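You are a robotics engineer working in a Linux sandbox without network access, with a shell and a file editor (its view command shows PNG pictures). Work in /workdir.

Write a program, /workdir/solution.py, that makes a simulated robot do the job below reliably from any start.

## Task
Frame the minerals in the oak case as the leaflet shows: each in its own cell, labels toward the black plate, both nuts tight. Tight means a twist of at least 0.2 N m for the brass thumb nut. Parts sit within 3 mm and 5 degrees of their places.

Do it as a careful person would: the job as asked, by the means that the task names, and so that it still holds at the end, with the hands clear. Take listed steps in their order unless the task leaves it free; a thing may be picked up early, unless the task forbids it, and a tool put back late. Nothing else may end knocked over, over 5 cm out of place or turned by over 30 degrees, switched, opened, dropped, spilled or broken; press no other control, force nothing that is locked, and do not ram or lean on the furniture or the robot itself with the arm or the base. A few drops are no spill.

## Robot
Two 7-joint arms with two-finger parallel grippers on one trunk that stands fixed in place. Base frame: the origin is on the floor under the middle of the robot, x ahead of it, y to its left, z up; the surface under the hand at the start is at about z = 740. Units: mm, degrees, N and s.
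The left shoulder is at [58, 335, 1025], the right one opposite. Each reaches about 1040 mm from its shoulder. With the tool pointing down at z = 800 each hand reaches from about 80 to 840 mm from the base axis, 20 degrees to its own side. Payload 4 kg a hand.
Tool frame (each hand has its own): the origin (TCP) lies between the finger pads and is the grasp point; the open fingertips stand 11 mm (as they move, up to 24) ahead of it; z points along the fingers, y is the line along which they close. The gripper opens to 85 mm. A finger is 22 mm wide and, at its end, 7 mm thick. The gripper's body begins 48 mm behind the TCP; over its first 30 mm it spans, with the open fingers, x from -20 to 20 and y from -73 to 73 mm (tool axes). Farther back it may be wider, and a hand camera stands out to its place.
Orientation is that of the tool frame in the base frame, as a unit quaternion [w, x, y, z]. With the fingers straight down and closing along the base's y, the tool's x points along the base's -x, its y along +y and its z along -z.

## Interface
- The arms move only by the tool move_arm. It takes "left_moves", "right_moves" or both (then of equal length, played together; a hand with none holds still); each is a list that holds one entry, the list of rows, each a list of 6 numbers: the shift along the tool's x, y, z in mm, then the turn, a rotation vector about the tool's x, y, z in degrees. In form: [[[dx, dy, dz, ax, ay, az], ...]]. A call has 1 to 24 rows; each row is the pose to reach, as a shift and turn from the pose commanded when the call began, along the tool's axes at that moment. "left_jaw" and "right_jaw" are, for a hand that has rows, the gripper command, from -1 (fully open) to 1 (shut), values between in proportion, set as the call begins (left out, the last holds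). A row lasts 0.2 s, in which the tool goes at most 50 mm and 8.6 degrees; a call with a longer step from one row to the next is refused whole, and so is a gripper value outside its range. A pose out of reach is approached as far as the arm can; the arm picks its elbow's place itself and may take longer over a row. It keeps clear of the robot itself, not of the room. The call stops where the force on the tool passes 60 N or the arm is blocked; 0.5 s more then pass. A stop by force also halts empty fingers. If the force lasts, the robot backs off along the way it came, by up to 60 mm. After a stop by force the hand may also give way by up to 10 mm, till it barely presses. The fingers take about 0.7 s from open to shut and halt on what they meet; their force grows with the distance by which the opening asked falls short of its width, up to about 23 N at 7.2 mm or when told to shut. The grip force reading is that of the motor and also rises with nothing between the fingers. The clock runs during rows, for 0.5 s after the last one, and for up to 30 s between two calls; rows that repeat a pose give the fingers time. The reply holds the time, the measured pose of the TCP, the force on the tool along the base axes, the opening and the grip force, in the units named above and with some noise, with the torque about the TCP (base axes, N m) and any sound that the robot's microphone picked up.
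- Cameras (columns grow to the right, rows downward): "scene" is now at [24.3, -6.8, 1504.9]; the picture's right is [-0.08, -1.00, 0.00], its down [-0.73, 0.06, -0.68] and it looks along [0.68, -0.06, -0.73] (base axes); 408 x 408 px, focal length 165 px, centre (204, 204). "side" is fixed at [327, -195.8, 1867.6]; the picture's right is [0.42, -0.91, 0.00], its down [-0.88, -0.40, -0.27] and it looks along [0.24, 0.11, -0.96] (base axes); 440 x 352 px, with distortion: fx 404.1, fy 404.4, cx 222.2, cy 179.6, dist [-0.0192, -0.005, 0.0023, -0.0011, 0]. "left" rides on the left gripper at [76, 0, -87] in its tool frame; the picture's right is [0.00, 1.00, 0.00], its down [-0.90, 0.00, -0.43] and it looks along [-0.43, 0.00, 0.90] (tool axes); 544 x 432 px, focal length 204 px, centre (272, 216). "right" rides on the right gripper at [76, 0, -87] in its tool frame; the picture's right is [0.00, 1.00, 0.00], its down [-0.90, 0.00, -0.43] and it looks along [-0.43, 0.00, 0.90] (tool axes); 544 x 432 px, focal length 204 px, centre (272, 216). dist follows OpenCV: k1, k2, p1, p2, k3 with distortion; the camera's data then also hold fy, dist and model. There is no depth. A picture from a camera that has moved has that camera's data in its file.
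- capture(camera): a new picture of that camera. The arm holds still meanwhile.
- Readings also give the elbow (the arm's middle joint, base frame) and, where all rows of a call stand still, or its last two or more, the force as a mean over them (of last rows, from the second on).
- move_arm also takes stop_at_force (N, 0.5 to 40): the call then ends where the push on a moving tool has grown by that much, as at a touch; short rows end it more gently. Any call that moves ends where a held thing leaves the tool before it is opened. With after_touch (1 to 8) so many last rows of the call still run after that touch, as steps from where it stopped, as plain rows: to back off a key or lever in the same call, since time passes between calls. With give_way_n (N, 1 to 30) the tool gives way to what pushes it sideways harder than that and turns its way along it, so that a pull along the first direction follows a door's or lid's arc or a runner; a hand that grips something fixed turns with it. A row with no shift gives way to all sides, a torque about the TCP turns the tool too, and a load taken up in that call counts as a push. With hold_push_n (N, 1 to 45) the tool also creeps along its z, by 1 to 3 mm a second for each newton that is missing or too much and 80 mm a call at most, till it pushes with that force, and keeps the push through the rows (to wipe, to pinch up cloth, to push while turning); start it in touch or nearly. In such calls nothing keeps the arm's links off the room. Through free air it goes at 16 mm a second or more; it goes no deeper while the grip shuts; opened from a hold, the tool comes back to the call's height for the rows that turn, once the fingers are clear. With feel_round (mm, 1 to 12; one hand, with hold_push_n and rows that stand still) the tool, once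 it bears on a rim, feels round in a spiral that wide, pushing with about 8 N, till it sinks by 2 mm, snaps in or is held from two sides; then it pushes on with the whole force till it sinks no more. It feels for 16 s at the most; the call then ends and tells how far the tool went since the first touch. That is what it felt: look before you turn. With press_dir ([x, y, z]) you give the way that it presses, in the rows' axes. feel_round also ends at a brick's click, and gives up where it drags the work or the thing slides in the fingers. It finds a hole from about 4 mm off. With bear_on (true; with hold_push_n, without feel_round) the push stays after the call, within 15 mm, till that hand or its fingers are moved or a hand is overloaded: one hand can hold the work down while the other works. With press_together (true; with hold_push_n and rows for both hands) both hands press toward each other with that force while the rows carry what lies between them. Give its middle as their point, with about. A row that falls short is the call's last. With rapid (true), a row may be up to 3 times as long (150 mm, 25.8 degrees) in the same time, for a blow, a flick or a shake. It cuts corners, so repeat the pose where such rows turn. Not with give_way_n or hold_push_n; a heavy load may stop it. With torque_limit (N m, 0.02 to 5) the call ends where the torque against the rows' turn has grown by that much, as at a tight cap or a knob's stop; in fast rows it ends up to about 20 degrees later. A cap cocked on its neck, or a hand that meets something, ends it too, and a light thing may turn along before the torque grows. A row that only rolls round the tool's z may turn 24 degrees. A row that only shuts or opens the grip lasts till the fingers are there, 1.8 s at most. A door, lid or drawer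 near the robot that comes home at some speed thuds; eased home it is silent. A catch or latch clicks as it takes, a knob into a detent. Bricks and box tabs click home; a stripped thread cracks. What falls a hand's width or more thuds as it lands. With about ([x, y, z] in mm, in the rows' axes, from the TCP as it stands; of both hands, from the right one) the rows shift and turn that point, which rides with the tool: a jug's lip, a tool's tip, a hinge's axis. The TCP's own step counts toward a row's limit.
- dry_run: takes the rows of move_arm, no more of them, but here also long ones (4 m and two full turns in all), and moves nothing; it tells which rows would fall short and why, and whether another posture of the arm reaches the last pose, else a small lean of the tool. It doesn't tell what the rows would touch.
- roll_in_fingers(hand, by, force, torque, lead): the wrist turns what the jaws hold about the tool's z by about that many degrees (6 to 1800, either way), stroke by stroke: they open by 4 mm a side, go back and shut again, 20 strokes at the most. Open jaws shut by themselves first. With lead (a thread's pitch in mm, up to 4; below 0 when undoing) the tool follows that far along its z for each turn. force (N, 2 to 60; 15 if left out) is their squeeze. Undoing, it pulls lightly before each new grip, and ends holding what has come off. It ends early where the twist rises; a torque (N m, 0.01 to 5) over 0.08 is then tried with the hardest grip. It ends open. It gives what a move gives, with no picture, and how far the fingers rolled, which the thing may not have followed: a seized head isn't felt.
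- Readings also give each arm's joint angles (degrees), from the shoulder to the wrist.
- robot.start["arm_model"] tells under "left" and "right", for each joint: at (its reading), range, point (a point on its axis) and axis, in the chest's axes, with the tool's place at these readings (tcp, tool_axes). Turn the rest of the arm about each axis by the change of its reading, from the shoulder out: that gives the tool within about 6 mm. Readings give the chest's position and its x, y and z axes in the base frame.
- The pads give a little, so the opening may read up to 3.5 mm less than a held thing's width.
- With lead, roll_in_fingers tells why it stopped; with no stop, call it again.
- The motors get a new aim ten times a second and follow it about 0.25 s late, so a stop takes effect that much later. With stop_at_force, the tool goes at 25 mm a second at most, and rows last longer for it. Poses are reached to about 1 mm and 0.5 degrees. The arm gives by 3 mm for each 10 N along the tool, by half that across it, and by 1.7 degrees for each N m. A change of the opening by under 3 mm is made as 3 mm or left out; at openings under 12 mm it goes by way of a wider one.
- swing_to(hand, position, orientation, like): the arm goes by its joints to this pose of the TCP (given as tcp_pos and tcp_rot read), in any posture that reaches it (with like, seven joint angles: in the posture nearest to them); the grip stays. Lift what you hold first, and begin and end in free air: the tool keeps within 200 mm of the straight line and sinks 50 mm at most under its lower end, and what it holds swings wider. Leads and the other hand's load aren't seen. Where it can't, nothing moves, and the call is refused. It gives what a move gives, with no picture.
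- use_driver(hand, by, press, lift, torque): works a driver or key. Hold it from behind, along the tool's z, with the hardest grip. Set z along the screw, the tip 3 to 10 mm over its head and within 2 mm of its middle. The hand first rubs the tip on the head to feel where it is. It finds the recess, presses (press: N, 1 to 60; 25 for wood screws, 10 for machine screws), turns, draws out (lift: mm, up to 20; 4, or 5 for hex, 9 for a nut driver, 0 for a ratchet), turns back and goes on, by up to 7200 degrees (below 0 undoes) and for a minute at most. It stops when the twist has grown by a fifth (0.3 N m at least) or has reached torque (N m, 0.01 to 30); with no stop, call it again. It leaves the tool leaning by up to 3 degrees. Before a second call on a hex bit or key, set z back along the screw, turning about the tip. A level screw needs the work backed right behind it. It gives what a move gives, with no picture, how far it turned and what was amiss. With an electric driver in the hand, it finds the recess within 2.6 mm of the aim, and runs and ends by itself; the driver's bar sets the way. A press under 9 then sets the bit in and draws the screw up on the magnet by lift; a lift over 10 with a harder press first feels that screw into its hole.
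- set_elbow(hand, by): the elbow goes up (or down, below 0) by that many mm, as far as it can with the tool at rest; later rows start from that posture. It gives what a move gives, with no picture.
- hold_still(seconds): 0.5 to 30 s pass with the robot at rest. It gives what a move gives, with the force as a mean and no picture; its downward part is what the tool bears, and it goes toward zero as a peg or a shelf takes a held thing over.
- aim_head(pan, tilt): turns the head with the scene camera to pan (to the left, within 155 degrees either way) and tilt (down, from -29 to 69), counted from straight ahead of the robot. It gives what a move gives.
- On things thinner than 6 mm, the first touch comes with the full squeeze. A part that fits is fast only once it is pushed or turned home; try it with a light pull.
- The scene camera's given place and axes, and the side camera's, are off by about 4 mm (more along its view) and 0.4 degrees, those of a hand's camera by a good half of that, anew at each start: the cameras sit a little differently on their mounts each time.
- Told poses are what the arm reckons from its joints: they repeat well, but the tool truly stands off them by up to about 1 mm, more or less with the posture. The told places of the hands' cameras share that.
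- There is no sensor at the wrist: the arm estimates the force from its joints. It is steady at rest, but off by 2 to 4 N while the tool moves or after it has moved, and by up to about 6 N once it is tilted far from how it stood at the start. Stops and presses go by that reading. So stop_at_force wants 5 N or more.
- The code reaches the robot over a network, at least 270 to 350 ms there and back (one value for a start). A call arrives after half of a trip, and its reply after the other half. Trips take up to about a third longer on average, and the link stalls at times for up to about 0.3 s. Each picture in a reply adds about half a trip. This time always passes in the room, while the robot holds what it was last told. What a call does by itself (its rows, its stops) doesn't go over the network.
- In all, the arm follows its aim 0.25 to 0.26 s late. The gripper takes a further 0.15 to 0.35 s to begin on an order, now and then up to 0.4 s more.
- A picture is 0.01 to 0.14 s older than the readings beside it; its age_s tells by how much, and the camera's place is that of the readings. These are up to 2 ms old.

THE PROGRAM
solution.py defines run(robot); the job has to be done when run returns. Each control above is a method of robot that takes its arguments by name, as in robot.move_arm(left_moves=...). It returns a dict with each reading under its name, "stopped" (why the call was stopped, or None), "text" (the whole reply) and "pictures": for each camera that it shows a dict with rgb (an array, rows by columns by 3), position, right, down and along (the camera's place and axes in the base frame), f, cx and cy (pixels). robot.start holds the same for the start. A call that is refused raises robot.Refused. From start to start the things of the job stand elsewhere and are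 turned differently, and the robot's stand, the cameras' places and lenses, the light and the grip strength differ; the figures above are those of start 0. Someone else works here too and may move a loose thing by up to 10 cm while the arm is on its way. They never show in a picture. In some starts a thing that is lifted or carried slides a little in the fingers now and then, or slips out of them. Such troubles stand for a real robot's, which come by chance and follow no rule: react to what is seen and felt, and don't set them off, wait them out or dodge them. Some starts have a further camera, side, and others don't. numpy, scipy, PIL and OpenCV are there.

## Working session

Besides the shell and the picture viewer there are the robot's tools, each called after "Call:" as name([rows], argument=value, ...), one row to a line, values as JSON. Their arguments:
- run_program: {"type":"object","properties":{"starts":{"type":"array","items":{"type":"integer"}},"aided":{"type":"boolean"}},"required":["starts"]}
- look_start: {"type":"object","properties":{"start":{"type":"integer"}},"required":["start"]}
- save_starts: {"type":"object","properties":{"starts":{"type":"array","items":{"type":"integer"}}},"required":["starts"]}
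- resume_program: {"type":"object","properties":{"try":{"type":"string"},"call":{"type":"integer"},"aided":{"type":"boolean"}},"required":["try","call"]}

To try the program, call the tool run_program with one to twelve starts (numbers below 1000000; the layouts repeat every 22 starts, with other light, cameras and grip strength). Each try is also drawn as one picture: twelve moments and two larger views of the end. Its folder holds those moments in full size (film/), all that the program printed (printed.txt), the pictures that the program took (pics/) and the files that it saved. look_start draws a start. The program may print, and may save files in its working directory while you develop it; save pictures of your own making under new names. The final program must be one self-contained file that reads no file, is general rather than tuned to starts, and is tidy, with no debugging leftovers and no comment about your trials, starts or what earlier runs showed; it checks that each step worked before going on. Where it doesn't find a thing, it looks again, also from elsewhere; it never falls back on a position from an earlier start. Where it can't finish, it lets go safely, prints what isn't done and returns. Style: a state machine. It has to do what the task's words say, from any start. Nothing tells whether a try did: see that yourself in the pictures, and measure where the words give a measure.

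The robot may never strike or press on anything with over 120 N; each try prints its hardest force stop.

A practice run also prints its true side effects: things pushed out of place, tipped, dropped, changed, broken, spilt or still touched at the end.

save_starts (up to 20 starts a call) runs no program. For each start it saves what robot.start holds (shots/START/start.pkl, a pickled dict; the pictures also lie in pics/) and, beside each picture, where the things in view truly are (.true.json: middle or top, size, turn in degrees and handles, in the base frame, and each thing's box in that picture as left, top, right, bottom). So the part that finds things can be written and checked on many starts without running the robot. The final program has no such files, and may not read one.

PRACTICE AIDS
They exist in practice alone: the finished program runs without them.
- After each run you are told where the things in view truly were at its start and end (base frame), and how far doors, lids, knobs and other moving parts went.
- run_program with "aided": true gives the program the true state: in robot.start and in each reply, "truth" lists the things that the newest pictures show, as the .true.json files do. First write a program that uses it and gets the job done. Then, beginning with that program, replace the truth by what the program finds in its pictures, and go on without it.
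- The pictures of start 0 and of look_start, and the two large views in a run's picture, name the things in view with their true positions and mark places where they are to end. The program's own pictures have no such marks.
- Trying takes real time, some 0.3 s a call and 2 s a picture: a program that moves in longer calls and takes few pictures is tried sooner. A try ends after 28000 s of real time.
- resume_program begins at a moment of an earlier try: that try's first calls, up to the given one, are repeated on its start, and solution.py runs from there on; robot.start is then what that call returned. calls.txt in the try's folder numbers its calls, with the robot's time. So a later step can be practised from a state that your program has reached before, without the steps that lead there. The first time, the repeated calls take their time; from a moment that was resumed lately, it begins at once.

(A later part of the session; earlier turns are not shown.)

```bash
cd /workdir && cat src/f_plan.py
```

```text
# ----------------------------------------------------------------------------
# Grips
# ----------------------------------------------------------------------------

# hand: the tool's pose in the part's frame. tilt: how far the part is tipped as the fingers shut on it.
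# width: between the pads. opening: on the way to the part.
Grip = namedtuple("Grip", "cost hand tilt width opening")
# turns: those that leave the part the same. guides: the heights above its place at which it meets something narrow.
# marks: the points that meet it, and aim: how near their places they must be. sinks: how far past a guide
# it has to get. play: how far it may shift and turn in the fingers. grips: those that put it into the case.
# tumbled: its shapes when it has fallen, and rescues: what makes the grips for that.
Kind = namedtuple("Kind", "shape turns guides marks aim sinks play grips tumbled rescues")

FROM_SIDE = pose(ry=90) @ pose(rz=90)        # the hand comes from +x and shuts along z


def grip(at, pitch, width, opening, cost=0.0, tilt=0.0, pivot=0.0):
    """The fingers come down the z axis of the frame at, as far as its origin, and shut along its y.

    They lean away from the camera by pitch, and sideways by tilt about a point at the height pivot.
    """
    hand = at @ pose(z=11 * np.sin(np.radians(abs(pitch))), ry=-pitch) @ DOWN @ pose(z=-fingertip(width))
    return Grip(cost + abs(pitch) / 10, hand, about(apply(at, pivot * Z), tilt * at[:3, 0]), width, opening)


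def divider_grips(spots, pitches):
    """Deep grips near the middle come first."""
    return [grip(pose(0, y, depth, rz=90), pitch, 4, 18, abs(y) / 20 + depth + abs(tilt) / 2, tilt, 8 - depth)
            for (y, depth), pitch, tilt in itertools.product(spots, pitches, (0, 4, -4, 7, -7))]


def divider_rescues(half):
    """By its faces while it stands, and by its long edges while it lies."""
    spots = [y for y in (0, 20, -20, 35, -35, 50, -50, 78, -78, 100, -100) if abs(y) < half]
    for y, pitch, tilt, depth, opening in itertools.product(spots, range(-45, 46, 15), range(-16, 17, 8), (5, 11), (32, 16)):
        cost = abs(y) / 15 + abs(tilt) / 3 + depth / 3 - opening / 8
        yield grip(pose(0, y, depth, rz=90), pitch, 4, opening, cost, tilt, 5)
    for y, turn, pitch, tilt, past, opening in itertools.product(spots, (0, 180), range(-36, 37, 12), range(-40, 41, 8), (4, 0), (34, 28)):
        depth = 2 + past + 9 * np.sin(np.radians(abs(tilt)))
        cost = 12 + abs(abs(y) - 30) / 15 + abs(tilt) / 6 - past / 2 - opening / 3
        yield grip(pose(-depth, y, DIVIDER_HEIGHT / 2) @ FROM_SIDE @ pose(rz=turn), pitch, DIVIDER_HEIGHT, opening, cost, tilt, depth)


def divider_pushes(y, z):
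    """The shut fingers on the floor at a point beside a divider that lies flat."""
    for turn, pitch, tilt, aside in itertools.product(range(0, 360, 90), range(-30, 31, 10), range(-24, 25, 12), (0, 4, -4)):
        yield grip(pose(-2, y, z + aside) @ FROM_SIDE @ pose(rz=turn), pitch, 0, 0, abs(tilt) / 4 + abs(aside) / 2, tilt)


def specimen_rescues():
    """By its stone, by two edges of its tile, or by the tile's faces."""
    for turn in range(0, 360, 90):
        width = 23 if turn % 180 == 0 else 27
        for pitch, room in itertools.product(range(-60, 61, 15), (16, 9)):
            at = pose(STONE_X, 0, TILE_HEIGHT + 2.5, rz=turn) @ pose(pitch / 12)
            yield grip(at, pitch, width, width + room, width / 3 - room / 2)
        for angle, opening in itertools.product(range(-180, 180, 15), (70, 63)):
            yield grip(pose(z=TILE_HEIGHT / 2, rz=turn) @ pose(ry=angle) @ pose(z=-4), 0, 2 * TILE_HALF, opening, 22 - opening / 4)
        for flip, pitch, tilt in itertools.product((0, 180), (0, 20, -20), range(-30, 31, 15)):
            at = pose(rz=turn) @ pose(TILE_HALF - (10 if turn else 7), 0, TILE_HEIGHT / 2) @ FROM_SIDE @ pose(rz=flip)
            yield grip(at, pitch, TILE_HEIGHT, 24, abs(tilt) / 6 + abs(pitch) / 10, tilt, 5)


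def front_rescues():
    for y, turn, pitch in itertools.product((0, 30, -30), (90, 270), range(-30, 41, 10)):
        yield grip(pose(67, y, 5, rz=turn), pitch, 14, 30, abs(y) / 10)


def nut_rescues():
    for turn, angle, opening in itertools.product(range(0, 45, 15), range(-180, 180, 15), (42, 33)):
        yield grip(pose(z=9.5, rz=turn) @ pose(ry=angle) @ pose(z=-5), 0, 2 * NUT_RADIUS, opening, 10 - opening / 4)


LONG = Kind(LONG_DIVIDER, (0, 180), (RIM - FLOOR,),
            [(0, -LONG_HALF, 0), (0, LONG_HALF, 0)], 0.5, 2.3, (0.7, 0.5, 0.5, 5, 0.3, 0.5),
            divider_grips(((0, 3.5), (-12, 3.5), (12, 3.5), (0, 8)), range(15, 46, 5)),
            (LONG_DIVIDER, LYING_LONG), functools.partial(divider_rescues, LONG_HALF))
SHORT = Kind(SHORT_DIVIDER, (0, 180), (RIM - FLOOR,),
             [(0, -SHORT_HALF, 0), (0, SHORT_HALF, 0)], 0.4, 2.3, (0.7, 0.1, 0, 5, 0.3, 0.5),
             divider_grips(((-17, 3.5), (-18, 8), (-26, 9.6)), range(25, 51, 5)),
             (SHORT_DIVIDER, LYING_SHORT), functools.partial(divider_rescues, SHORT_HALF))
SPECIMEN = Kind(TILE, (0,), (RIM - FLOOR, DIVIDER_HEIGHT),
                [(-TILE_HALF, -TILE_HALF, 0), (TILE_HALF, TILE_HALF, 0)], 0.6, 5.0, (1.5, 1.5, 0.4, 1, 1, 5),
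                [grip(pose(STONE_X, 0, TILE_HEIGHT + 2.5, rz=turn), pitch, 23, 38, turn / 90)
                 for turn in (0, 180) for pitch in range(-30, 41, 5)],
                (TUMBLED_TILE,), specimen_rescues)
GLAZED = Kind(FRONT, (0, 180), (STUD_TOP - RIM,),
              [(0, -STUD_Y, 0), (0, STUD_Y, 0)], 0.55, 2.3, (1, 1, 1, 3, 2, 0.5),
              [grip(pose(x, 0, 5, rz=90), pitch, 14, 30) for x in (-67, 67) for pitch in range(20, 41, 5)],
              (FRONT,), front_rescues)
THUMB_NUT = Kind(NUT, range(0, 360, 45), (STUD_TOP - RIM - FRONT_HEIGHT,),
                 [(0, 0, 0)], 0.3, 2.5, (1, 1, 0, 0, 0, 0),
                 [grip(pose(z=4.5), pitch, 2 * NUT_RADIUS, 44) for pitch in range(0, 41, 10)],
                 (TUMBLED_NUT,), nut_rescues)


# ----------------------------------------------------------------------------
# Choosing a hand, a grip and a place
# ----------------------------------------------------------------------------

CARRY_HEIGHT = STUD_TOP + 12          # of a carried part's underside above the board
LEAST_SLACK = 7.0
STAND_OFF = 55.0                      # how far back along its fingers a hand begins to reach for a fallen part
PUSH_GAP = 10.0                       # between the fingers and a part that they are about to push
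MEETING = (480.0, 0.0, 160.0)         # where one hand passes a part to the other; the height is above the board


class Plan(namedtuple("Plan", "cost arm grip start place")):
    """How a part gets from its start to a place."""

    @property
    def pick(self):
        return self.start @ self.grip.tilt @ self.grip.hand

    @property
    def put(self):
        return self.place @ self.grip.hand


def easiest_first(plans):
    return sorted(plans, key=lambda plan: plan.cost)


def hand_boxes(opening):
    """The gripper, its camera and the wrist, in the tool frame."""
    return np.array([*gripper_boxes(opening), ((38, -25, -120), (95, 25, -78)), ((-45, -45, -320), (45, 45, -140))])


@functools.cache
def hand_points(opening):
    """Points all over the hand, closer together on its small parts."""
    points = []
    for low, high in hand_boxes(opening):
        step = 6 if low[2] > -130 else 13
        grid = np.stack(np.meshgrid(*(np.linspace(a, b, int((b - a) / step) + 2) for a, b in zip(low, high))), -1)
        points.append(grid[((grid == low) | (grid == high)).any(-1)])
    return np.concatenate(points)


def is_clear(tool, opening, floor, obstacles, margin=1.5):
    """Whether the hand stays above the floor and out of the obstacles."""
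    points = apply(tool, hand_points(opening))
    return points[:, 2].min() > floor + margin and not inside(points, obstacles, margin).any()


def can_back_off(arm, tool, opening, floor, obstacles):
    """Whether the arm reaches the pose, and the way from it back along the fingers is free."""
    return (all(is_clear(backed(tool, share * STAND_OFF), opening, floor, obstacles) for share in (0, 0.4, 1))
            and all(arm.chain.posture(T) is not None for T in (tool, backed(tool, STAND_OFF))))


def best_plan(arms, kind, grips, start, place, board, obstacles):
    """The easiest way to take a level part from the start to the place, or None."""
    starts, places = ([T @ pose(rz=turn) for turn in kind.turns] for T in (start, place))
    options = []
    for arm, choice in itertools.product(arms, grips):
        slack = arm.chain.slack
        for start in starts:
            pick = start @ choice.tilt @ choice.hand
            room = min(slack(pick), slack(raised(pick, 40)))
            if room < LEAST_SLACK or slack(pick) < slack(start @ choice.hand) - 1e-6:
                continue
            for place in places:
                put, high = place @ choice.hand, at_height(place, board + CARRY_HEIGHT) @ choice.hand
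                least = min(room, slack(put), slack(high))
                turning = abs(wrap(yaw_of(put) - yaw_of(pick))) / 400 + abs(yaw_of(put)) / 2000
                if least > LEAST_SLACK:
                    cost = choice.cost + max(0.0, 40 - least) / 12 - least / 1000 + turning
                    options.append(Plan(cost, arm, choice, start, place))
    for plan in easiest_first(options):
        if (is_clear(plan.pick, plan.grip.opening, board, obstacles) and is_clear(plan.put, plan.grip.width + 5, board, obstacles)
                and all(plan.arm.chain.posture(tool) is not None for tool in (plan.pick, plan.put))):
            return plan
    return None


def on_board(points, room=0.0):
    """Which points, given in the board's frame, lie over it with so much room to its edges."""
    return ((points[..., :2] - room > BOARD_OUTLINE[0]) & (points[..., :2] + room < BOARD_OUTLINE[1])).all(-1)


def free_places(shape, yaws, bench, obstacles, room):
    """Level poses on the board that leave so much room all round the shape."""
    low, high = shape.corners().min(0), shape.corners().max(0)
    ground = list(itertools.product(*(np.linspace(a, b, int((b - a) / 20) + 2) for a, b in zip(low[:2], high[:2])), [4]))
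    spots = np.array(list(itertools.product(range(-105, 181, 15), range(-495, 496, 15), [0])))
    solids = [(T, [(np.min(boxes, (0, 1)), np.max(boxes, (0, 1)))]) for T, boxes in obstacles]
    for yaw in yaws:
        points = spots[:, None] + apply(pose(rz=yaw), ground)
        for spot in spots[on_board(points, room).all(1) & ~inside(apply(bench, points), solids, room).any(1)]:
            yield bench @ pose(*spot, rz=yaw)


def set_down_pose(shape, choice):
    """How a part is held as it is let go over a floor at zero: tipped no more than keeps the hand off that floor."""
    axis, points = unit(np.cross(Z, choice.hand[:3, 2])), hand_points(choice.opening)
    for tip in range(0, 181, 5):
        T = about(np.zeros(3), tip * axis)
        tool = T @ choice.hand
        part, hand = apply(T, shape.corners())[:, 2].min(), (points @ tool[2, :3]).min() + tool[2, 3] - 2
        if lean_of(tool @ DOWN) < 71 and hand > part - 5:
            break
    return raised(T, -min(part, hand))


def holds_edgewise(choice):
    """Whether this grip holds a divider with a finger under it, so that it can't be stood on the board."""
    return choice.width == DIVIDER_HEIGHT


def ways_to_reach(arms, grips, starts, bench, obstacles):
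    """The plans, the easiest first and with no place yet, that bring a hand to a part that lies any way up."""
    options = []
    for choice, start, arm in itertools.product(grips, starts, arms):
        plan = Plan(choice.cost, arm, choice, start, None)
        lean = lean_of(plan.pick @ DOWN)
        room = lean < 62 and min(arm.chain.slack(plan.pick), arm.chain.slack(backed(plan.pick, STAND_OFF)))
        if room > LEAST_SLACK:
            options.append(plan._replace(cost=choice.cost + lean / 10 + max(0.0, 40 - room) / 12 - room / 1000))
    board = (bench, [((*BOARD_OUTLINE[0], -30), (*BOARD_OUTLINE[1], -3))])
    return (plan for plan in easiest_first(options)
            if can_back_off(plan.arm, plan.pick, plan.grip.opening, bench[2, 3] - BOARD_THICKNESS - 3, [board, *obstacles]))


def rescue_picks(arms, kind, start, bench, obstacles):
    """The ways to take hold of a fallen part; those that can set it down upright come first."""
    grips = []
    for choice in kind.rescues():
        tip = 0 if kind.shape in FEET else lean_of(set_down_pose(kind.shape, choice))
        grips.append(choice._replace(cost=choice.cost + tip / 5 + 5 * (tip > 45)))
    return ways_to_reach(arms, grips, [start @ pose(rz=turn) for turn in kind.turns], bench, obstacles)


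def push_plan(arms, kind, start, bench, obstacles):
    """The way to push a divider along the floor to where it can be gripped, or else to where it has more room; or None."""
    middle, corners = DIVIDER_HEIGHT / 2 * Z, kind.shape.corners()
    flat = pose(*apply(start, middle)[:2], apply(start, corners)[:, 2].min() + 2, rz=yaw_of(start @ pose(rz=90)) - 90)
    flat = flat @ pose(ry=-90) @ pose(*-middle)
    outline, options = apply(start, kind.tumbled[-1].rows[::3, :3]), []
    roomy = [choice._replace(opening=choice.opening + 6) for choice in kind.rescues()
             if holds_edgewise(choice) and choice.opening > 30 and np.allclose(choice.tilt, np.eye(4))]
    for way in (Y, -Y, Z, -Z):
        _, y, z = middle - way * (np.ptp(corners, axis=0) / 2 + PUSH_GAP + 8)
        plans = [plan for arm in arms for plan in itertools.islice(ways_to_reach([arm], divider_pushes(y, z), [flat], bench, obstacles), 80)]
        for distance in range(12, 360, 12):
            shift = pose(*distance * flat[:3, :3] @ way)
            points, lying = apply(shift, outline), shift @ flat
            plans = [plan for plan in plans if plan.arm.chain.slack(shift @ plan.pick) > LEAST_SLACK
                     and is_clear(shift @ plan.pick, 0, 0, obstacles)]
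            if not plans or inside(points, obstacles, -1.5).any() or not on_board(apply(inv(bench), points)).all():
                break
            gripping = next((2 * plan.cost for plan in ways_to_reach(arms, roomy, [raised(lying, 1)], bench, obstacles)), 70)
            room = sum(1 - inside(points, obstacles, margin).mean() for margin in (5, 15, 30))
            reach = min(40, max(arm.chain.slack(pose(*lying[:3, 3]) @ DOWN) for arm in arms))
            options.append(plans[0]._replace(place=lying, cost=plans[0].cost + distance / 20 + gripping - 10 * room - reach / 5))
    return next(iter(easiest_first(options)), None)


def to_free_place(plan, kind, bench, obstacles):
    """The plan with a free place on the board that is near its start and suits the arm, or None."""
    held, pick = set_down_pose(kind.shape, plan.grip), plan.pick
    for room in (25, 10):
        options = []
        for place in free_places(kind.shape, range(0, 360, 30), bench, obstacles, room):
            put = place @ held @ plan.grip.hand
            slack = min(map(plan.arm.chain.slack, (put, raised(put, CARRY_HEIGHT), backed(put, STAND_OFF))))
            if slack > LEAST_SLACK:
                distance, angle = gap(pick, put)
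                cost = (distance + gap(place, bench)[0]) / 120 + angle / 60 + max(0.0, 60 - min(slack, plan.arm.chain.slack(place @ DOWN))) / 15
                options.append(plan._replace(cost=cost, place=place @ held))
        for option in easiest_first(options)[:1500]:
            if can_back_off(plan.arm, option.put, plan.grip.opening + 10, bench[2, 3] - 10, obstacles):
                return option
    return None


def to_meeting(plan, board):
    """The plan with a place in the air at which the part is upright and the hand comes from its own side, or None."""
    pointing = np.degrees(np.arctan2(plan.grip.hand[1, 2], plan.grip.hand[0, 2]))
    for bearing in (70, 90, 50):
        option = plan._replace(place=raised(pose(*MEETING, rz=-plan.arm.sign * bearing - pointing), board))
        if can_back_off(plan.arm, option.put, plan.grip.opening, board, []):
            return option
    return None
```

```bash
cd /workdir && cat src/a_base.py src/c_parts.py src/e_find.py
```

```text
import contextlib
import enum
import functools
import itertools
from collections import namedtuple

import cv2
import numpy as np
from scipy.optimize import linear_sum_assignment
from scipy.spatial.distance import cdist
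from scipy.spatial.transform import Rotation

# ----------------------------------------------------------------------------
# Poses: 4 x 4 matrices, mm and degrees
# ----------------------------------------------------------------------------

X, Y, Z = np.eye(3)
inv = np.linalg.inv
norm = np.linalg.norm


def pose(x=0.0, y=0.0, z=0.0, rx=0.0, ry=0.0, rz=0.0):
    """A shift and a rotation vector as a matrix."""
    T = np.eye(4)
    T[:3, :3] = Rotation.from_rotvec([rx, ry, rz], degrees=True).as_matrix()
    T[:3, 3] = x, y, z
    return T


def six(T):
    """The inverse of pose()."""
    return np.r_[T[:3, 3], Rotation.from_matrix(T[:3, :3]).as_rotvec(degrees=True)]


def apply(T, points):
    return np.asarray(points, float) @ T[:3, :3].T + T[:3, 3]


def unit(vectors):
    return vectors / (norm(vectors, axis=-1, keepdims=True) + 1e-12)


def yaw_of(T):
    return np.degrees(np.arctan2(T[1, 0], T[0, 0]))


def lean_of(T):
    """The angle between a frame's z axis and the vertical."""
    return np.degrees(np.arccos(np.clip(T[2, 2], -1, 1)))


def wrap(angle, period=360.0):
    return (angle + period / 2) % period - period / 2


def at_height(T, z):
    return raised(T, z - T[2, 3])


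def raised(T, height):
    T = T.copy()
    T[2, 3] += height
    return T


def backed(tool, distance):
    """A tool's pose drawn back along its fingers."""
    return tool @ raised(np.eye(4), -distance)


def frame(axes, origin):
    """The pose with the nearest true rotation to these x, y and z axes."""
    u, _, vt = np.linalg.svd(np.transpose(axes))
    T = pose(*origin)
    T[:3, :3] = u @ vt
    return T


def about(point, turn):
    """A turn (a rotation vector) about a point."""
    T = np.eye(4)
    T[:3, :3] = cv2.Rodrigues(np.radians(np.asarray(turn, float)))[0]
    T[:3, 3] = point - T[:3, :3] @ point
    return T


def gap(A, B):
    """The distance and the angle between two poses."""
    step = six(inv(A) @ B)
    return norm(step[:3]), norm(step[3:])


def way_between(start, end):
    """Poses along the straight way."""
    way = six(inv(start) @ end)
    return [start @ pose(*share * way) for share in np.linspace(0, 1, 9)]


# ----------------------------------------------------------------------------
# The kit. The case's frame lies in the middle of its underside, x away from the
# black plate and y to the left; each part's frame lies in its underside too.
# ----------------------------------------------------------------------------

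OUTER, INNER = np.array([74.0, 148.0]), np.array([60.0, 122.0])
FLOOR, RIM, STUD_TOP, STUD_Y = 6.0, 46.0, 71.0, 136.0
SLOT_YS = (-62.0, 0.0, 62.0)
DIVIDER_HEIGHT, LONG_HALF, SHORT_HALF = 22.0, 125.25, 63.25
TILE_HALF, TILE_HEIGHT, STONE_X, STONE_TOP = 27.5, 8.0, 4.0, 37.0
FRONT_HEIGHT = 14.0
NUT_RADIUS, NUT_HEIGHT, PITCH = 13.0, 15.0, 1.0
BOARD_OUTLINE, BOARD_THICKNESS = ((-123, -529), (414, 529)), 9.0

# In the leaflet's order, with each stone's brightness, redness and blueness (logarithms of ratios).
STONES = {"amethyst": (0.25, 0.38, 0.53), "pyrite": (0.0, 0.18, -0.72),
          "malachite": (-0.33, -0.68, -0.34), "rose quartz": (0.55, 0.27, 0.02),
          "jasper": (-0.12, 0.79, -0.15), "lapis": (-0.08, -0.28, 0.55),
          "calcite": (0.63, 0.03, -0.06), "obsidian": (-0.54, 0.04, -0.01)}
CELLS = [(x, y) for x in (31.0, -31.0) for y in (93.0, 31.0, -31.0, -93.0)]


def add_walls(shape, height):
    (x, y), (inner_x, inner_y) = OUTER, INNER + 0.8
    for low, high in (((inner_x, -y), (x, y)), ((-x, -y), (-inner_x, y)),
                      ((-x, inner_y), (x, y)), ((-x, -y), (x, -inner_y))):
        shape.box((*low, 0), (*high, height - 0.1))


def case_shape():
    shape = Shape()
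    shape.rectangle(-OUTER, OUTER, RIM, OAK)
    x, y = INNER
    ends = [-y, *(slot + side for slot in SLOT_YS for side in (-2.5, 2.5)), y]
    for sign in (1, -1):
        for a, b in zip(ends[::2], ends[1::2]):
            shape.line((sign * x, a, RIM), (sign * x, b, RIM), Z, -sign * X, OAK)
        for side in (1, -1):
            shape.line((side * 2.5, sign * y, RIM), (side * x, sign * y, RIM), Z, -sign * Y, OAK)
            shape.line((side * 2.5, sign * y, RIM), (side * 2.5, sign * (y + 4), RIM), Z, -side * X, OAK)
            for slot in SLOT_YS:
                edge = slot + side * 2.5
                shape.line((sign * x, edge, RIM), (sign * (x + 4), edge, RIM), Z, -side * Y, OAK)
        shape.box((-3, sign * STUD_Y - 3, RIM), (3, sign * STUD_Y + 3, STUD_TOP))
    shape.box((*-INNER, 0), (*INNER, FLOOR - 0.5))
    add_walls(shape, RIM)
    return shape


def divider_shape(half, notches=()):
    """A divider along y, known by its white top."""
    shape = Shape()
    shape.beyond = Shape()
    for end, side in itertools.product((1, -1), (1, -1)):
        a, b = ((2 * side, end * (half + more), DIVIDER_HEIGHT) for more in (4, 26))
        shape.beyond.line(a, b, Z, side * X, WHITE)
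    ends = [-half, *(notch + side for notch in notches for side in (-3.75, 3.75)), half]
    for a, b in zip(ends[::2], ends[1::2]):
        shape.rectangle((-2, a), (2, b), DIVIDER_HEIGHT, WHITE)
        shape.add([(x, y, DIVIDER_HEIGHT) for x in (-0.3, 0.3) for y in (a, b)], Z, [-Y, Y] * 2, WHITE)
    shape.box((-2, -half, 0), (2, half, DIVIDER_HEIGHT - 0.1))
    return shape


def tile_shape(outline=True):
    """A specimen's tile; in a dark cell only its label shows."""
    shape = Shape()
    corner = np.array([TILE_HALF, TILE_HALF])
    if outline:
        shape.rectangle(-corner, corner, TILE_HEIGHT, DARK, outline=True, trim=3)
        shape.rectangle(-corner, corner, 0, DARK, face=-Z, outline=True, trim=3)
    shape.rectangle((-25.45, -24.15), (-14.15, 24.15), TILE_HEIGHT, WHITE)
    shape.box((STONE_X - 15, -13, TILE_HEIGHT), (STONE_X + 15, 13, STONE_TOP))
    shape.box((*-corner, 0), (*corner, TILE_HEIGHT - 0.1))
    return shape


def front_shape():
    shape = Shape()
    shape.rectangle(-OUTER, OUTER, FRONT_HEIGHT, OAK)
    shape.rectangle(-INNER, INNER, FRONT_HEIGHT, OAK, hole=True)
    for sign in (1, -1):
        shape.circle((0, sign * STUD_Y, FRONT_HEIGHT), 3.7, OAK, hole=True, count=12)
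    add_walls(shape, FRONT_HEIGHT)
    return shape


def nut_shape():
    shape = Shape()
    shape.circle((0, 0, NUT_HEIGHT), 3, (0.5, 0.5, 0), hole=True)
    shape.circle((0, 0, NUT_HEIGHT), NUT_RADIUS, ANY, count=48)
    for x, y in ((12, 5), (9, 9), (5, 12)):
        shape.box((-x, -y, 4), (x, y, NUT_HEIGHT - 0.1))
    shape.box((-4, -4, 0), (4, 4, 4))
    return shape


def lying_divider_shape(half, notches, edge):
    """A divider with its +x face up; the notches open at the height of that edge."""
    middle, other = DIVIDER_HEIGHT / 2, DIVIDER_HEIGHT - edge
    cuts = [(2, y + side, z) for y in notches for side, z in ((-3, edge), (-2.5, middle), (2.5, middle), (3, edge))]
    corners = np.array([(2, -half, other), (2, -half, edge), *cuts, (2, half, edge), (2, half, other)])[::-1 if edge else 1]
    shape = Shape()
    for a, b in zip(corners, np.roll(corners, -1, 0)):
        shape.line(a, b, X, unit(np.cross(b - a, X)), WHITE)
    shape.box((-2, -half, 0), (1.9, half, DIVIDER_HEIGHT))
    return shape


def tumbled_tile_shape():
    """A tile from any side; among its like it need not be the darker one."""
    shape = tile_shape()
    shape.uprights(TILE_HALF * np.array([(-1, -1, 0), (1, -1, 0), (1, 1, 0), (-1, 1, 0)]), 0, TILE_HEIGHT, DARK)
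    shape.add_untinted()
    return shape


def tumbled_nut_shape():
    shape = Shape()
    for z, radius, face in ((NUT_HEIGHT, NUT_RADIUS, Z), (4, NUT_RADIUS, -Z), (0, 6.5, -Z)):
        shape.circle((0, 0, z), radius, BRASS, face, outline=True)
    shape.add_untinted()
    shape.uprights([apply(pose(rz=turn), NUT_RADIUS * X) for turn in range(0, 360, 30)], 4, NUT_HEIGHT, BRASS)
    shape.circle((0, 0, NUT_HEIGHT), 3, ANY, hole=True)
    shape.boxes = NUT.boxes
    return shape


CASE, FRONT, NUT = case_shape(), front_shape(), nut_shape()
TILE, LABEL = tile_shape(), tile_shape(outline=False)
LONG_DIVIDER, SHORT_DIVIDER = divider_shape(LONG_HALF, SLOT_YS), divider_shape(SHORT_HALF)
LYING_LONG, LYING_SHORT = lying_divider_shape(LONG_HALF, SLOT_YS, DIVIDER_HEIGHT), lying_divider_shape(SHORT_HALF, [0], 0)
TUMBLED_TILE, TUMBLED_NUT = tumbled_tile_shape(), tumbled_nut_shape()
LEAFLET = [((220 + 0.58 * z, -210, z), (400, 210, z + 10)) for z in range(0, 200, 10)]
BESIDE_BOARD = [((-200, y, 0), (500, y + 400, 600)) for y in (-980, 580)]
FEET = {shape: [((-10.5, y - 7, 0), (10.5, y + 7, 8)) for y in (-half, half)]
        for shape, half in ((LONG_DIVIDER, 90), (SHORT_DIVIDER, 40))}


# ----------------------------------------------------------------------------
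# Searching the bench
# ----------------------------------------------------------------------------

BENCH = ((300.0, -800.0), (1000.0, 700.0))
CELL = 2.0


def edge_map(views, z, tint, area):
    """The edges at height z as seen from above."""
    (x0, y0), (x1, y1) = area
    grid = np.stack(np.meshgrid(np.arange(x0, x1, CELL), np.arange(y0, y1, CELL), z), -1)[:, :, 0]
    total, weights = 0, 0
    for view in views:
        coarse = grid[::4, ::4]
        seen = view.sees(coarse.reshape(-1, 3)).reshape(coarse.shape[:2])
        weight = seen * (300 / norm(coarse - view.camera[:3, 3], axis=2)) ** 3
        weight = cv2.resize(weight.astype(np.float32), grid.shape[1::-1])[..., None]
        total = total + weight * directions(view.colours(view.project(grid)) @ np.float32(tint))
        weights = weights + weight
    return total / (weights + 0.05)


def guesses(views, shape, board, period, count, area=BENCH):
    """The level poses at which the shape's upper edges suit the views best."""
    rows = shape.rows[(shape.rows[:, 5] > 0) & shape.rows[:, 9:12].any(1)]
    points, tint = rows[:, :3], rows[0, 9:12]
    bright = -rows[:, 6:9] * np.sign(rows[:, 9:12] @ tint)[:, None] / len(rows)
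    edges = edge_map(views, board + points[0, 2], tint, area)
    radius = norm(points[:, :2], axis=1).max()
    half = int(radius / CELL) + 2
    yaws = np.linspace(0, period, int(np.radians(period) * radius / 3) + 1, endpoint=False)
    best, best_yaw = np.zeros((2, *edges.shape[:2]), np.float32)
    for yaw in yaws:
        kernel = np.zeros((2 * half + 1, 2 * half + 1, 2), np.float32)
        cells = np.rint(apply(pose(rz=yaw), points) / CELL).astype(int) + half
        np.add.at(kernel, (cells[:, 1], cells[:, 0]), apply(pose(rz=yaw), bright)[:, :2])
        score = sum(cv2.filter2D(edges[..., k], -1, kernel[..., k], borderType=cv2.BORDER_CONSTANT) for k in (0, 1))
        best_yaw[score > best] = yaw
        best = np.maximum(best, score)
    poses = []
    for _ in range(count):
        row, column = np.unravel_index(best.argmax(), best.shape)
        poses.append((best[row, column], pose(*(area[0] + CELL * np.array([column, row])), board, rz=best_yaw[row, column])))
        cv2.circle(best, (int(column), int(row)), int(max(radius / 3, 20) / CELL), 0, -1)
    return poses


def agreement(views, shape, T):
    matches = [Match(view, shape, T, 1.5) for view in views]
    return sum((np.abs(m.misses(T)) < 0.7).sum() for m in matches) / max(1, sum(m.expected for m in matches))


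def covers(T, shape, other):
    """Whether the other pose lies within the ground plan of a shape at T."""
    point, boxes = apply(inv(T), other[:3, 3])[:2], np.asarray(shape.boxes)[..., :2]
    return ((point > boxes.min((0, 1)) - 8) & (point < boxes.max((0, 1)) + 8)).all()


def search(views, shape, height, period, count, taken=(), area=BENCH):
    """Up to count poses of a level shape at this height, away from the things that are taken for something else."""
    ranked = []
    for score, T in guesses(views, shape, height, period, count + 16, area):
        T, share = fit(views, shape, T, (3, 3, 0, 0, 0, 3 * (period > 1)), (3, 1.5))
        if share > 0.6 and not (shape.beyond and agreement(views, shape.beyond, T) > 0.3):
            ranked.append((share + score / 2, T))
    found = []
    for _, T in sorted(ranked, key=lambda entry: -entry[0]):
        if not any(covers(*thing, T) for thing in [*taken, *((U, shape) for U in found)]):
            found.append(T)
    return found[:count]


def samples(view, T, points, blockers=()):
    """The colours at those points of the frame T that the view shows."""
    points = apply(T, points)
    pixels = np.rint(view.project(points[view.sees(points, blockers)])).astype(int)
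    return view.rgb[pixels[:, 1], pixels[:, 0]]


def plate_faces_away(views, case):
    """Whether the wall on the case's -x side is bare where the black plate should be."""
    ratios = []
    for view in views:
        sight = apply(inv(case), view.camera[:3, 3]) + OUTER[0] * X
        middle, sides = (samples(view, case, [(-OUTER[0], y, z) for y in ys for z in (16, 22, 28)])
                         for ys in (range(-35, 36, 5), [*range(-120, -55, 5), *range(60, 121, 5)]))
        if -sight[0] > 0.12 * norm(sight) and min(len(middle), len(sides)) > 20:
            ratios.append(np.median(middle.sum(1)) / np.median(sides.sum(1)))
    return bool(ratios) and min(ratios) > 0.92


def stone_colour(views, tile):
    """A stone's brightness, redness and blueness against the grey of its tile."""
    stone = [(STONE_X + x, y, z) for x in (-6, 0, 6) for y in (-6, 0, 6) for z in (12, 18, 24)]
    slab = [(x, y, TILE_HEIGHT) for x in range(-7, 24, 6) for y in range(-22, 23, 11) if x == 23 or abs(y) == 22]
    ratios = []
    for view in views:
        colours, greys = samples(view, tile, stone), samples(view, tile, slab, [(tile, TILE.boxes[:1])])
        if len(colours) > 20 and len(greys) > 4:
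            usable = colours[colours.max(1) < 250]
            ratios.append(np.log((np.median(usable if len(usable) > 4 else colours, 0) + 8) / (np.median(greys, 0) + 8)))
    red, green, blue = np.median(ratios, 0) if ratios else np.full(3, 9.0)
    return np.array([(red + green + blue) / 3, red - green, blue - green])


def unlike_stones(views, tiles, names):
    """How far the colour of each tile's stone lies from that of each of the named stones."""
    colours = np.array([stone_colour(views, tile) for tile in tiles]).reshape(-1, 1, 3)
    return norm((colours - [STONES[name] for name in names]) * (0.4, 1, 1), axis=2)
```

```bash
cd /workdir && cat src/b_edges.py src/e_tumbled.py
```

```text
# ----------------------------------------------------------------------------
# Fitting edge models to pictures
# ----------------------------------------------------------------------------

FAINTEST_EDGE = 2.5          # the least change of brightness across an edge
EDGE_NOISE = 0.6             # pixels
OAK, BRASS, WHITE, DARK, ANY = (1, 0, -0.5), (0.5, 0.3, -0.8), (0.2, 0.3, 0.5), (-0.4, -0.4, -0.2), (0, 0, 0)


class Shape:
    """Points on a thing's edges, in its own frame, its long straight edges and the boxes it is made of.

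    Each point lies between two faces. Its tint weighs red, green and blue so
    that the first face (for an outline: the whole body) outshines what is next to it;
    with a tint of zero any change of colour counts. A thin thing also has a shape
    for what lies beyond its ends, where its edges must not go on.
    """

    def __init__(self):
        self.rows = np.zeros((0, 13))
        self.beyond = None
        self.lines, self.boxes = [], []

    def add(self, points, face, side, tint, outline=False):
        parts = [np.broadcast_to(np.asarray(v, float), np.shape(points)) for v in (points, face, side, tint)]
        self.rows = np.r_[self.rows, np.c_[np.hstack(parts), np.full(len(points), outline)]]

    def line(self, a, b, face, side, tint, outline=False, step=2.5, trim=1.2):
        a, b = np.asarray(a, float), np.asarray(b, float)
        length = norm(b - a)
        along = np.linspace(trim, length - trim, max(2, int(length / step)))
        self.add(a + np.outer(along / length, b - a), face, side, tint, outline)
        if length > 40:
            self.lines += [(a, b), (b, a)]

    def rectangle(self, low, high, z, tint, face=Z, hole=False, **how):
        (x0, y0), (x1, y1), out = low, high, -1 if hole else 1
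        for a, b, side in (((x0, y0), (x1, y0), -Y), ((x0, y1), (x1, y1), Y),
                           ((x0, y0), (x0, y1), -X), ((x1, y0), (x1, y1), X)):
            self.line((*a, z), (*b, z), face, out * side, tint, **how)

    def circle(self, centre, radius, tint, face=Z, hole=False, outline=False, count=24):
        angles = np.arange(count) * 2 * np.pi / count
        out = np.c_[np.cos(angles), np.sin(angles), 0 * angles]
        self.add(centre + radius * out, face, -out if hole else out, tint, outline)

    def uprights(self, corners, bottom, top, tint):
        """The outlines at the corners of a prism, which go round against the clock."""
        sides = unit(np.cross(np.roll(corners, -1, 0) - np.array(corners), Z))
        for corner, before, after in zip(corners, np.roll(sides, 1, 0), sides):
            self.line(corner + bottom * Z, corner + top * Z, before, after, tint, outline=True)

    def add_untinted(self):
        """Lets the outline's edges also count against any colour, and between two faces that both show."""
        points, first, second = np.split(self.rows[self.rows[:, 12] > 0, :9], 3, axis=1)
        self.add(points, first, second, ANY)
        self.add(points, second, first, ANY)

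    def box(self, low, high):
        self.boxes.append((low, high))

    def lattice(self, shares):
        """The points at these shares of each box's length, width and height."""
        shares = np.array(list(itertools.product(shares, repeat=3)))
        return np.concatenate([low + shares * (high - low) for low, high in np.array(self.boxes)])

    def corners(self):
        return self.lattice((0, 1))


def facing(rows, eyes):
    """For eyes given in a shape's frame: 1 where an edge point shows with its first face, -1 with its second, else 0."""
    points = rows[:, :3]
    first, second = (eyes @ normals.T - (points * normals).sum(1) for normals in (rows[:, 3:6], rows[:, 6:9]))
    return np.sign(first) * np.where(rows[:, 12], first * second < 0, first > 0.15 * cdist(eyes, points))


def hidden(points, eye, T, boxes):
    """Which points lie behind one of the boxes (given in the frame T) as seen from the eye."""
    if not len(boxes):
        return np.zeros(len(points), bool)
    boxes, back = np.asarray(boxes, float), inv(T)
    start = apply(back, points)[:, None]
    ray = apply(back, eye) - start
    ray[np.abs(ray) < 1e-9] = 1e-9
    a, b = (boxes[:, 0] - start) / ray, (boxes[:, 1] - start) / ray
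    enter, leave = np.minimum(a, b).max(2), np.maximum(a, b).min(2)
    return ((enter < leave) & (leave > 0) & (enter < 1)).any(1)


def directions(level):
    """Per pixel a direction, of length up to 1, toward the brighter side."""
    slope = np.dstack([cv2.Sobel(level, -1, 1, 0), cv2.Sobel(level, -1, 0, 1)]) / 8
    return slope / np.hypot(norm(slope, axis=2, keepdims=True), 3)


class View:
    """A hand camera's picture with the poses of the camera and the tool."""

    def __init__(self, picture, tool, mount, opening):
        self.rgb = picture["rgb"].astype(np.float32)
        self.smooth = cv2.GaussianBlur(160 * (self.rgb / 160) ** 2.2, (0, 0), 0.7)
        self.slopes = {}
        self.f = picture["f"]
        self.centre = np.array([picture["cx"], picture["cy"]]) - 0.5
        self.tool, self.camera, self.opening = tool, tool @ mount, opening

    def project(self, points, camera=None):
        local = apply(inv(self.camera if camera is None else camera), points)
        return self.centre + self.f * local[..., :2] / np.maximum(local[..., 2:], 1e-3)

    def colours(self, pixels):
        """The picture at pixel places of the shape (n, m, 2)."""
        return cv2.remap(self.smooth, pixels.astype(np.float32), None, cv2.INTER_CUBIC,
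                         borderMode=cv2.BORDER_REPLICATE)

    def support(self, points, along, tint):
        """How well, from -1 to 1, the picture bears out edges: with more of the tint on their left, and on either side.

        The points and their directions are given in the camera's frame, in the shape (n, 3, m).
        """
        if tint not in self.slopes:
            self.slopes[tint] = directions(cv2.GaussianBlur(220 * np.log(self.rgb + 40) @ np.float32(tint), (0, 0), 1.0))
        flat = points[:, :2] / np.maximum(points[:, 2:], 1e-3)
        dx, dy = np.moveaxis(along[:, :2] - flat * along[:, 2:], 1, 0)
        slope = cv2.remap(self.slopes[tint], *np.float32(np.moveaxis(self.f * flat + self.centre[:, None], 1, 0)), cv2.INTER_LINEAR)
        across = (slope[..., 0] * dy - slope[..., 1] * dx) / np.sqrt(dx * dx + dy * dy + 1e-9)
        return across * np.abs(across), 2 * across ** 2 - slope[..., 0] ** 2 - slope[..., 1] ** 2

    def sees(self, points, blockers=(), border=4):
        pixels, size = self.project(points), np.array(self.rgb.shape[1::-1])
        seen = ((pixels > border) & (pixels < size - 1 - border)).all(1)
        for T, boxes in [*blockers, (self.tool, gripper_boxes(self.opening, margin=2.5))]:
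            seen &= ~hidden(points, self.camera[:3, 3], T, boxes)
        return seen

    def shows(self, shape, T, blockers=()):
        """Which edge points of a shape at T are in plain sight."""
        outside = shape.rows[:, :3] + 0.3 * (shape.rows[:, 3:6] + shape.rows[:, 6:9])
        turned, = facing(shape.rows, apply(inv(T), [self.camera[:3, 3]]))
        return (turned != 0) & self.sees(apply(T, outside), [*blockers, (T, shape.boxes)])


class Match:
    """The places in a view where the edges of a shape, expected at T, show."""

    def __init__(self, view, shape, T, reach, blockers=()):
        rows = shape.rows
        points, face, side, outline = rows[:, :3], rows[:, 3:6], rows[:, 6:9], rows[:, 12] > 0
        use = view.shows(shape, T, blockers)
        self.view, self.expected, self.points = view, int(use.sum()), points[use]
        self.pixels = self.normals = np.zeros((0, 2))
        if not self.expected:
            return
        inward = -(side + face * outline[:, None])[use]
        pixels = view.project(apply(T, self.points))
        along = view.project(apply(T, self.points + 0.1 * np.cross(face, side)[use])) - pixels
        along /= norm(along, axis=1, keepdims=True) + 1e-12
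        normals = along[:, ::-1] * [1, -1]
        normals *= np.sign(((view.project(apply(T, self.points + 0.1 * inward)) - pixels) * normals).sum(1))[:, None]
        steps = np.arange(-reach - 1, reach + 1.01, 0.5)
        lines = pixels[:, None] + steps[:, None] * normals[:, None]
        colour = sum(view.colours(lines + k * along[:, None]) for k in (-1, 0, 1)) / 3
        change, tints = colour[:, 2:] - colour[:, :-2], rows[use, None, 9:12]
        slope = np.where(tints.any(2), (change * tints).sum(2), 0.6 * norm(change, axis=2))
        left, middle, right = slope[:, :-2], slope[:, 1:-1], slope[:, 2:]
        peaks = np.where((middle >= left) & (middle > right), middle, 0)
        best = (peaks / (1 + 0.5 * (steps[2:-2] / reach) ** 2)).argmax(1)
        pick = np.arange(len(best)), best
        offset = steps[2:-2][best] + 0.25 * (left[pick] - right[pick]) / np.minimum(
            left[pick] - 2 * middle[pick] + right[pick], -1e-6)
        found = peaks[pick] > FAINTEST_EDGE
        self.points, self.normals = self.points[found], normals[found]
        self.pixels = (pixels + offset[:, None] * normals)[found]

    def misses(self, T, camera=None):
        """By how many pixels the shape at T misses each edge."""
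        return ((self.view.project(apply(T, self.points), camera) - self.pixels) * self.normals).sum(1)


def solve(misses, prior, start, scale):
    """Robust least squares of pixel misses and a weighted prior, by Gauss-Newton steps."""
    value = np.array(start, float)
    for _ in range(5):
        miss, held = misses(value), prior(value)
        nudges = value + 1e-3 * np.eye(len(value))
        weight = 1 / (1 + (miss / scale) ** 2) / EDGE_NOISE
        slopes = np.array([np.r_[(misses(v) - miss) * weight, prior(v) - held] for v in nudges]).T * 1e3
        step = np.linalg.lstsq(slopes, -np.r_[miss * weight, held], rcond=None)[0]
        value += step
        if np.abs(step).max() < 0.01:
            break
    return value


def fit(views, shape, T, spread, reaches=(5, 3, 1.5), blockers=(), centre=(0, 0, 0)):
    """Refines the pose T; spread tells how far it may be shifted, and turned about the centre.

    Returns the pose and the share of the expected edge points that agree with it.
    """
    spread = np.asarray(spread, float)
    basis = np.eye(6)[spread > 0]
    value = np.zeros(len(basis))

    def placed(v):
        step = v @ basis
        return T @ pose(*step[:3]) @ about(np.asarray(centre, float), step[3:])

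    for reach in reaches:
        matches = [Match(view, shape, placed(value), reach, blockers) for view in views]
        if sum(len(m.points) for m in matches) < 12:
            return T, 0.0
        value = solve(lambda v: np.concatenate([m.misses(placed(v)) for m in matches]),
                      lambda v: v / spread[spread > 0], value, 0.4 * reach)
    agree = sum((np.abs(m.misses(placed(value))) < 0.7).sum() for m in matches)
    return placed(value), agree / sum(m.expected for m in matches)


def best_fit(views, shape, T, spread, nudges, blockers=()):
    """The best of the fits that begin at T and at T changed by each of the nudges, either way."""
    starts = [T, *(T @ pose(*sign * np.asarray(nudge)) for nudge in nudges for sign in (1, -1))]
    fits = [fit(views, shape, start, spread, blockers=blockers) for start in starts]
    best = max(fits, key=lambda result: result[1])
    return best if best[1] > fits[0][1] + 0.03 else fits[0]


def fingertip(opening):
    """How far the fingertips stand ahead of the TCP."""
    return np.sqrt(57.5 ** 2 - (opening / 2 - 5.7) ** 2) - 33.0


def gripper_boxes(opening, margin=0.0):
    """The palm, the fingers and their links, in the tool frame."""
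    tip, half_gap = fingertip(opening), opening / 2
    boxes = [((-38, -38, -140), (38, 38, -62)), ((-22, -25, -62), (22, 25, -50))]
    for half, near, far, bottom, top in ((11, 0, 7, 0, 38), (11, 0, 13, 6, 38), (14, 0, 20, 38, 50), (14, 0, 33, 46, 62),
                                         (20, -0.5 * half_gap, 39, 58, 75), (20, -half_gap, 47, 68, 85),
                                         (20, -half_gap, 62 - 0.7 * half_gap, 80, 110)):
        for sign in (1, -1):
            ys = sorted((sign * (half_gap + near), sign * min(half_gap + far, 76)))
            boxes.append(((-half, ys[0], tip - top), (half, ys[1], tip - bottom)))
    return np.array(boxes, float) + np.array([-margin, margin])[:, None]


def calibrate(views, told_mount, shape, T):
    """Finds the camera's true mount and the pose of a level thing from views from several sides.

    The unknowns are the thing's place and yaw, the mount's error, and a small error of the arm in each view.
    """
    spread = np.r_[10, 10, 10, 5, [2.5] * 3, [0.3] * 3, np.tile([0.25] * 3 + [0.04] * 3, len(views))]
    value = np.zeros(len(spread))

    def unpack(v):
        mount = told_mount @ pose(*v[4:10])
        cameras = [view.tool @ pose(*error) @ mount for view, error in zip(views, v[10:].reshape(-1, 6))]
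        return T @ pose(*v[:3], rz=v[3]), mount, cameras

    def misses(v):
        placed, _, cameras = unpack(v)
        return np.concatenate([match.misses(placed, camera) for match, camera in zip(matches, cameras)])

    for reach in (8, 5, 3, 1.5):
        placed, _, cameras = unpack(value)
        for view, camera in zip(views, cameras):
            view.camera = camera
        matches = [Match(view, shape, placed, reach) for view in views]
        value = solve(misses, lambda v: v / spread, value, 0.4 * reach)
    share = (np.abs(misses(value)) < 0.7).sum() / max(1, sum(match.expected for match in matches))
    return *unpack(value)[:2], share


# ----------------------------------------------------------------------------
# Finding a part that may lie any way up
# ----------------------------------------------------------------------------

SCATTER = 170.0              # how far from where it fell a part is looked for


def inside(points, obstacles, margin):
    """Which points lie in one of the obstacles, or within the margin of it."""
    found = np.zeros(points.shape[:-1], bool)
    for T, boxes in obstacles:
        local, (lows, highs) = apply(inv(T), points), np.swapaxes(boxes, 0, 1) + [[[-margin]], [[margin]]]
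        near = ((local > lows.min(0)) & (local < highs.max(0))).all(-1)
        found[near] |= ((local[near, None] > lows) & (local[near, None] < highs)).all(-1).any(-1)
    return found


def rank(views, shape, poses):
    """How well the shape suits the views at each of many poses."""
    rows = np.float32(shape.rows[::len(shape.rows) // 130 + 1])
    tint, signs = tuple(rows[0, 9:12]), np.sign(rows[:, 9:12] @ rows[0, 9:12])
    points, along = rows[:, :3].T, np.cross(rows[:, 3:6], rows[:, 6:9]).T
    scores = np.zeros(len(poses))
    for view, first in itertools.product(views, range(0, len(poses), 1000)):
        local = np.float32(inv(view.camera) @ poses[first:first + 1000])
        turn, shift = local[:, :3, :3], local[:, :3, 3:]
        shown = facing(rows, -(turn * shift).sum(1))
        sided, either = view.support(turn @ points + shift, turn @ along, tint)
        scores[first:first + 1000] += ((np.where(signs, signs * shown * sided, either) - 0.15) * shown ** 2).sum(1)
    return scores / len(rows) / len(views)


def sight_lines(view, tint):
    """The directions to both ends of each straight edge in the picture."""
    level = cv2.normalize(cv2.GaussianBlur(view.rgb @ np.float32(tint), (0, 0), 0.7), None, 0, 255, cv2.NORM_MINMAX)
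    lines = cv2.createLineSegmentDetector(scale=1.0, quant=1.2).detect(np.uint8(level))[0].reshape(-1, 2, 2)
    flat = (lines[norm(lines[:, 0] - lines[:, 1], axis=1) > 12] - view.centre) / view.f
    return np.dstack([flat, np.ones(flat.shape[:2])]) @ view.camera[:3, :3].T


def straight_edges(views, tint, spot, obstacles):
    """The ends of straight edges near the spot that belong to no known thing.

    Each end is tried at all heights, and stays where the views agree best.
    """
    edges, weights = [], []
    heights = spot[2] + np.arange(-11.0, 112, 2)
    for view in views:
        eye = view.camera[:3, 3]
        for rays in sight_lines(view, tint):
            first, last = eye + (heights[:, None] - eye[2]) * (rays / rays[:, 2:])[:, None]
            ends = np.stack(np.broadcast_arrays(first[:, None], last), 2).reshape(-1, 2, 3)
            near = norm((ends.mean(1) - spot)[:, :2], axis=1) < SCATTER
            if not near.any():
                continue
            points = np.float32(np.linspace(ends[:, 0], ends[:, 1], 8, axis=2)[..., 1:-1])
            seen = [T[:3, :3] @ points + T[:3, 3:] for T in np.float32(inv([other.camera for other in views]))]
            scores = np.mean([other.support(local, local[..., -1:] - local[..., :1], tint) for other, local in zip(views, seen)], (0, 1, 3))
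            best = scores.argmax()
            if near[best] and inside(points[best].T, obstacles, 3).mean() < 0.7:
                edges.append(ends[best])
                weights.append((scores[best] - 0.3) * min(norm(ends[best, 0] - ends[best, 1]), 40))
    edges = np.reshape(edges, (-1, 2, 3))
    return edges[distinct(edges.mean(1), np.array(weights), 2, 80)]


def distinct(features, scores, apart, count):
    """The indices of up to count best scores above zero whose features lie apart."""
    chosen, scores = [], scores.copy()
    while len(chosen) < count and scores.max(initial=0) > 0:
        chosen.append(scores.argmax())
        scores[norm(features - features[chosen[-1]], axis=1) < apart] = 0
    return chosen


def poses_along(edges, shape, random, count=100000):
    """Poses that lay one of the shape's long edges along one of the given ones."""
    seen, own = (np.asarray(lines)[random.integers(len(lines), size=count)] for lines in (edges, shape.lines))
    share = np.clip(random.uniform(-1, 2, (count, 1)), 0, 1)
    frames = np.tile(np.eye(4), (2, count, 1, 1))
    for T, ends in zip(frames, (seen, own)):
        along = unit(ends[:, 1] - ends[:, 0])
        across = unit(np.cross(along, random.normal(size=(count, 3))))
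        T[:, :3] = np.dstack([along, across, np.cross(along, across), ends[:, 0] + share * (ends[:, 1] - ends[:, 0])])
    return frames[0] @ inv(frames[1])


def nut_poses(spot):
    """A nut upright or on its side, all round the spot, on the table, the board, the front or a stud."""
    heights = (-BOARD_THICKNESS, 0, RIM + 7, RIM + FRONT_HEIGHT, STUD_TOP - 2)
    steps = np.arange(-SCATTER, SCATTER, 3.0)
    shifts = np.array([(x, y, z, 0) for x in steps for y in steps for z in heights]) + (*spot, 0)
    ways = [pose(), *(pose(z=NUT_RADIUS, rz=yaw) @ pose(ry=90) for yaw in range(0, 180, 30))]
    return np.concatenate([way + shifts[:, :, None] * (0, 0, 0, 1) for way in ways])


def climb(views, shape, poses, random):
    """Jogs each of the poses toward a better rank."""
    size = np.ptp(shape.rows[:, :3], axis=0).max()
    for step in (2.0, 1.5, 1.0, 0.7, 0.4):
        jogs = np.array([pose(), *(pose(*jog) for jog in random.normal(0, [step] * 3 + [130 * step / size] * 3, (30, 6)))])
        tried = poses[:, None] @ jogs
        scores = rank(views, shape, tried.reshape(-1, 4, 4)).reshape(len(poses), -1)
        poses = tried[np.arange(len(poses)), scores.argmax(1)]
    return poses, scores.max(1)


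@functools.cache
def twins(shape):
    """The turns that leave the box round a shape's edges as it is."""
    low, high = shape.rows[:, :3].min(0), shape.rows[:, :3].max(0)
    return [about((low + high) / 2, turn.as_rotvec(degrees=True)) for turn in Rotation.create_group("O")
            if np.allclose(np.abs(turn.apply(high - low)), high - low, atol=1)]


def stood_up(divider):
    """A divider's pose turned upright about its top, which alone doesn't show how it leans."""
    along = divider[:3, 1]
    across = unit(np.cross(along, Z))
    return frame([across, along, np.cross(across, along)], apply(divider, DIVIDER_HEIGHT * Z)) @ pose(z=-DIVIDER_HEIGHT)


def locate(views, shapes, spot, obstacles):
    """The poses near the spot at which the views show one of the shapes, the clearest first."""
    def possible(poses):
        points = (poses[:, :3, :3] @ shape.lattice((0.2, 0.5, 0.8)).T + poses[:, :3, 3:]).transpose(0, 2, 1)
        lit = shape.rows[0, 12] or poses[:, 2, :3] @ shape.rows[0, 3:6] > 0.3
        return (inside(points, obstacles, 0.5).mean(1) < 0.25) & (points[..., 2].min(1) > spot[2] - 10) & np.bool_(lit)

    random, found = np.random.default_rng(0), []
    edges = straight_edges(views, tuple(shapes[0].rows[0, 9:12]), spot, obstacles) if shapes[0].lines else None
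    if edges is not None and not len(edges):
        return found
    for shape in shapes:
        middle = np.r_[shape.rows[:, :3].mean(0), 1]
        poses = poses_along(edges, shape, random) if shape.lines else nut_poses(spot)
        poses = poses[np.argsort(-rank(views, shape, poses))[:10000]]
        chosen = distinct(poses @ middle, rank(views, shape, poses) * possible(poses), 2, 300)
        poses, scores = climb(views, shape, poses[chosen], random)
        for T, twin in itertools.product(poses[distinct(poses @ middle, scores * possible(poses), 5, 8)], twins(shape)):
            T, share = fit(views, shape, T @ twin, (2, 2, 2, 5, 5, 5), (2.5, 1.5), obstacles, middle[:3])
            if possible(T[None]):
                found.append(((share - 0.4) * sum(view.shows(shape, T, obstacles).sum() for view in views), share, T, shape))
    return sorted(found, key=lambda entry: -entry[0])
```

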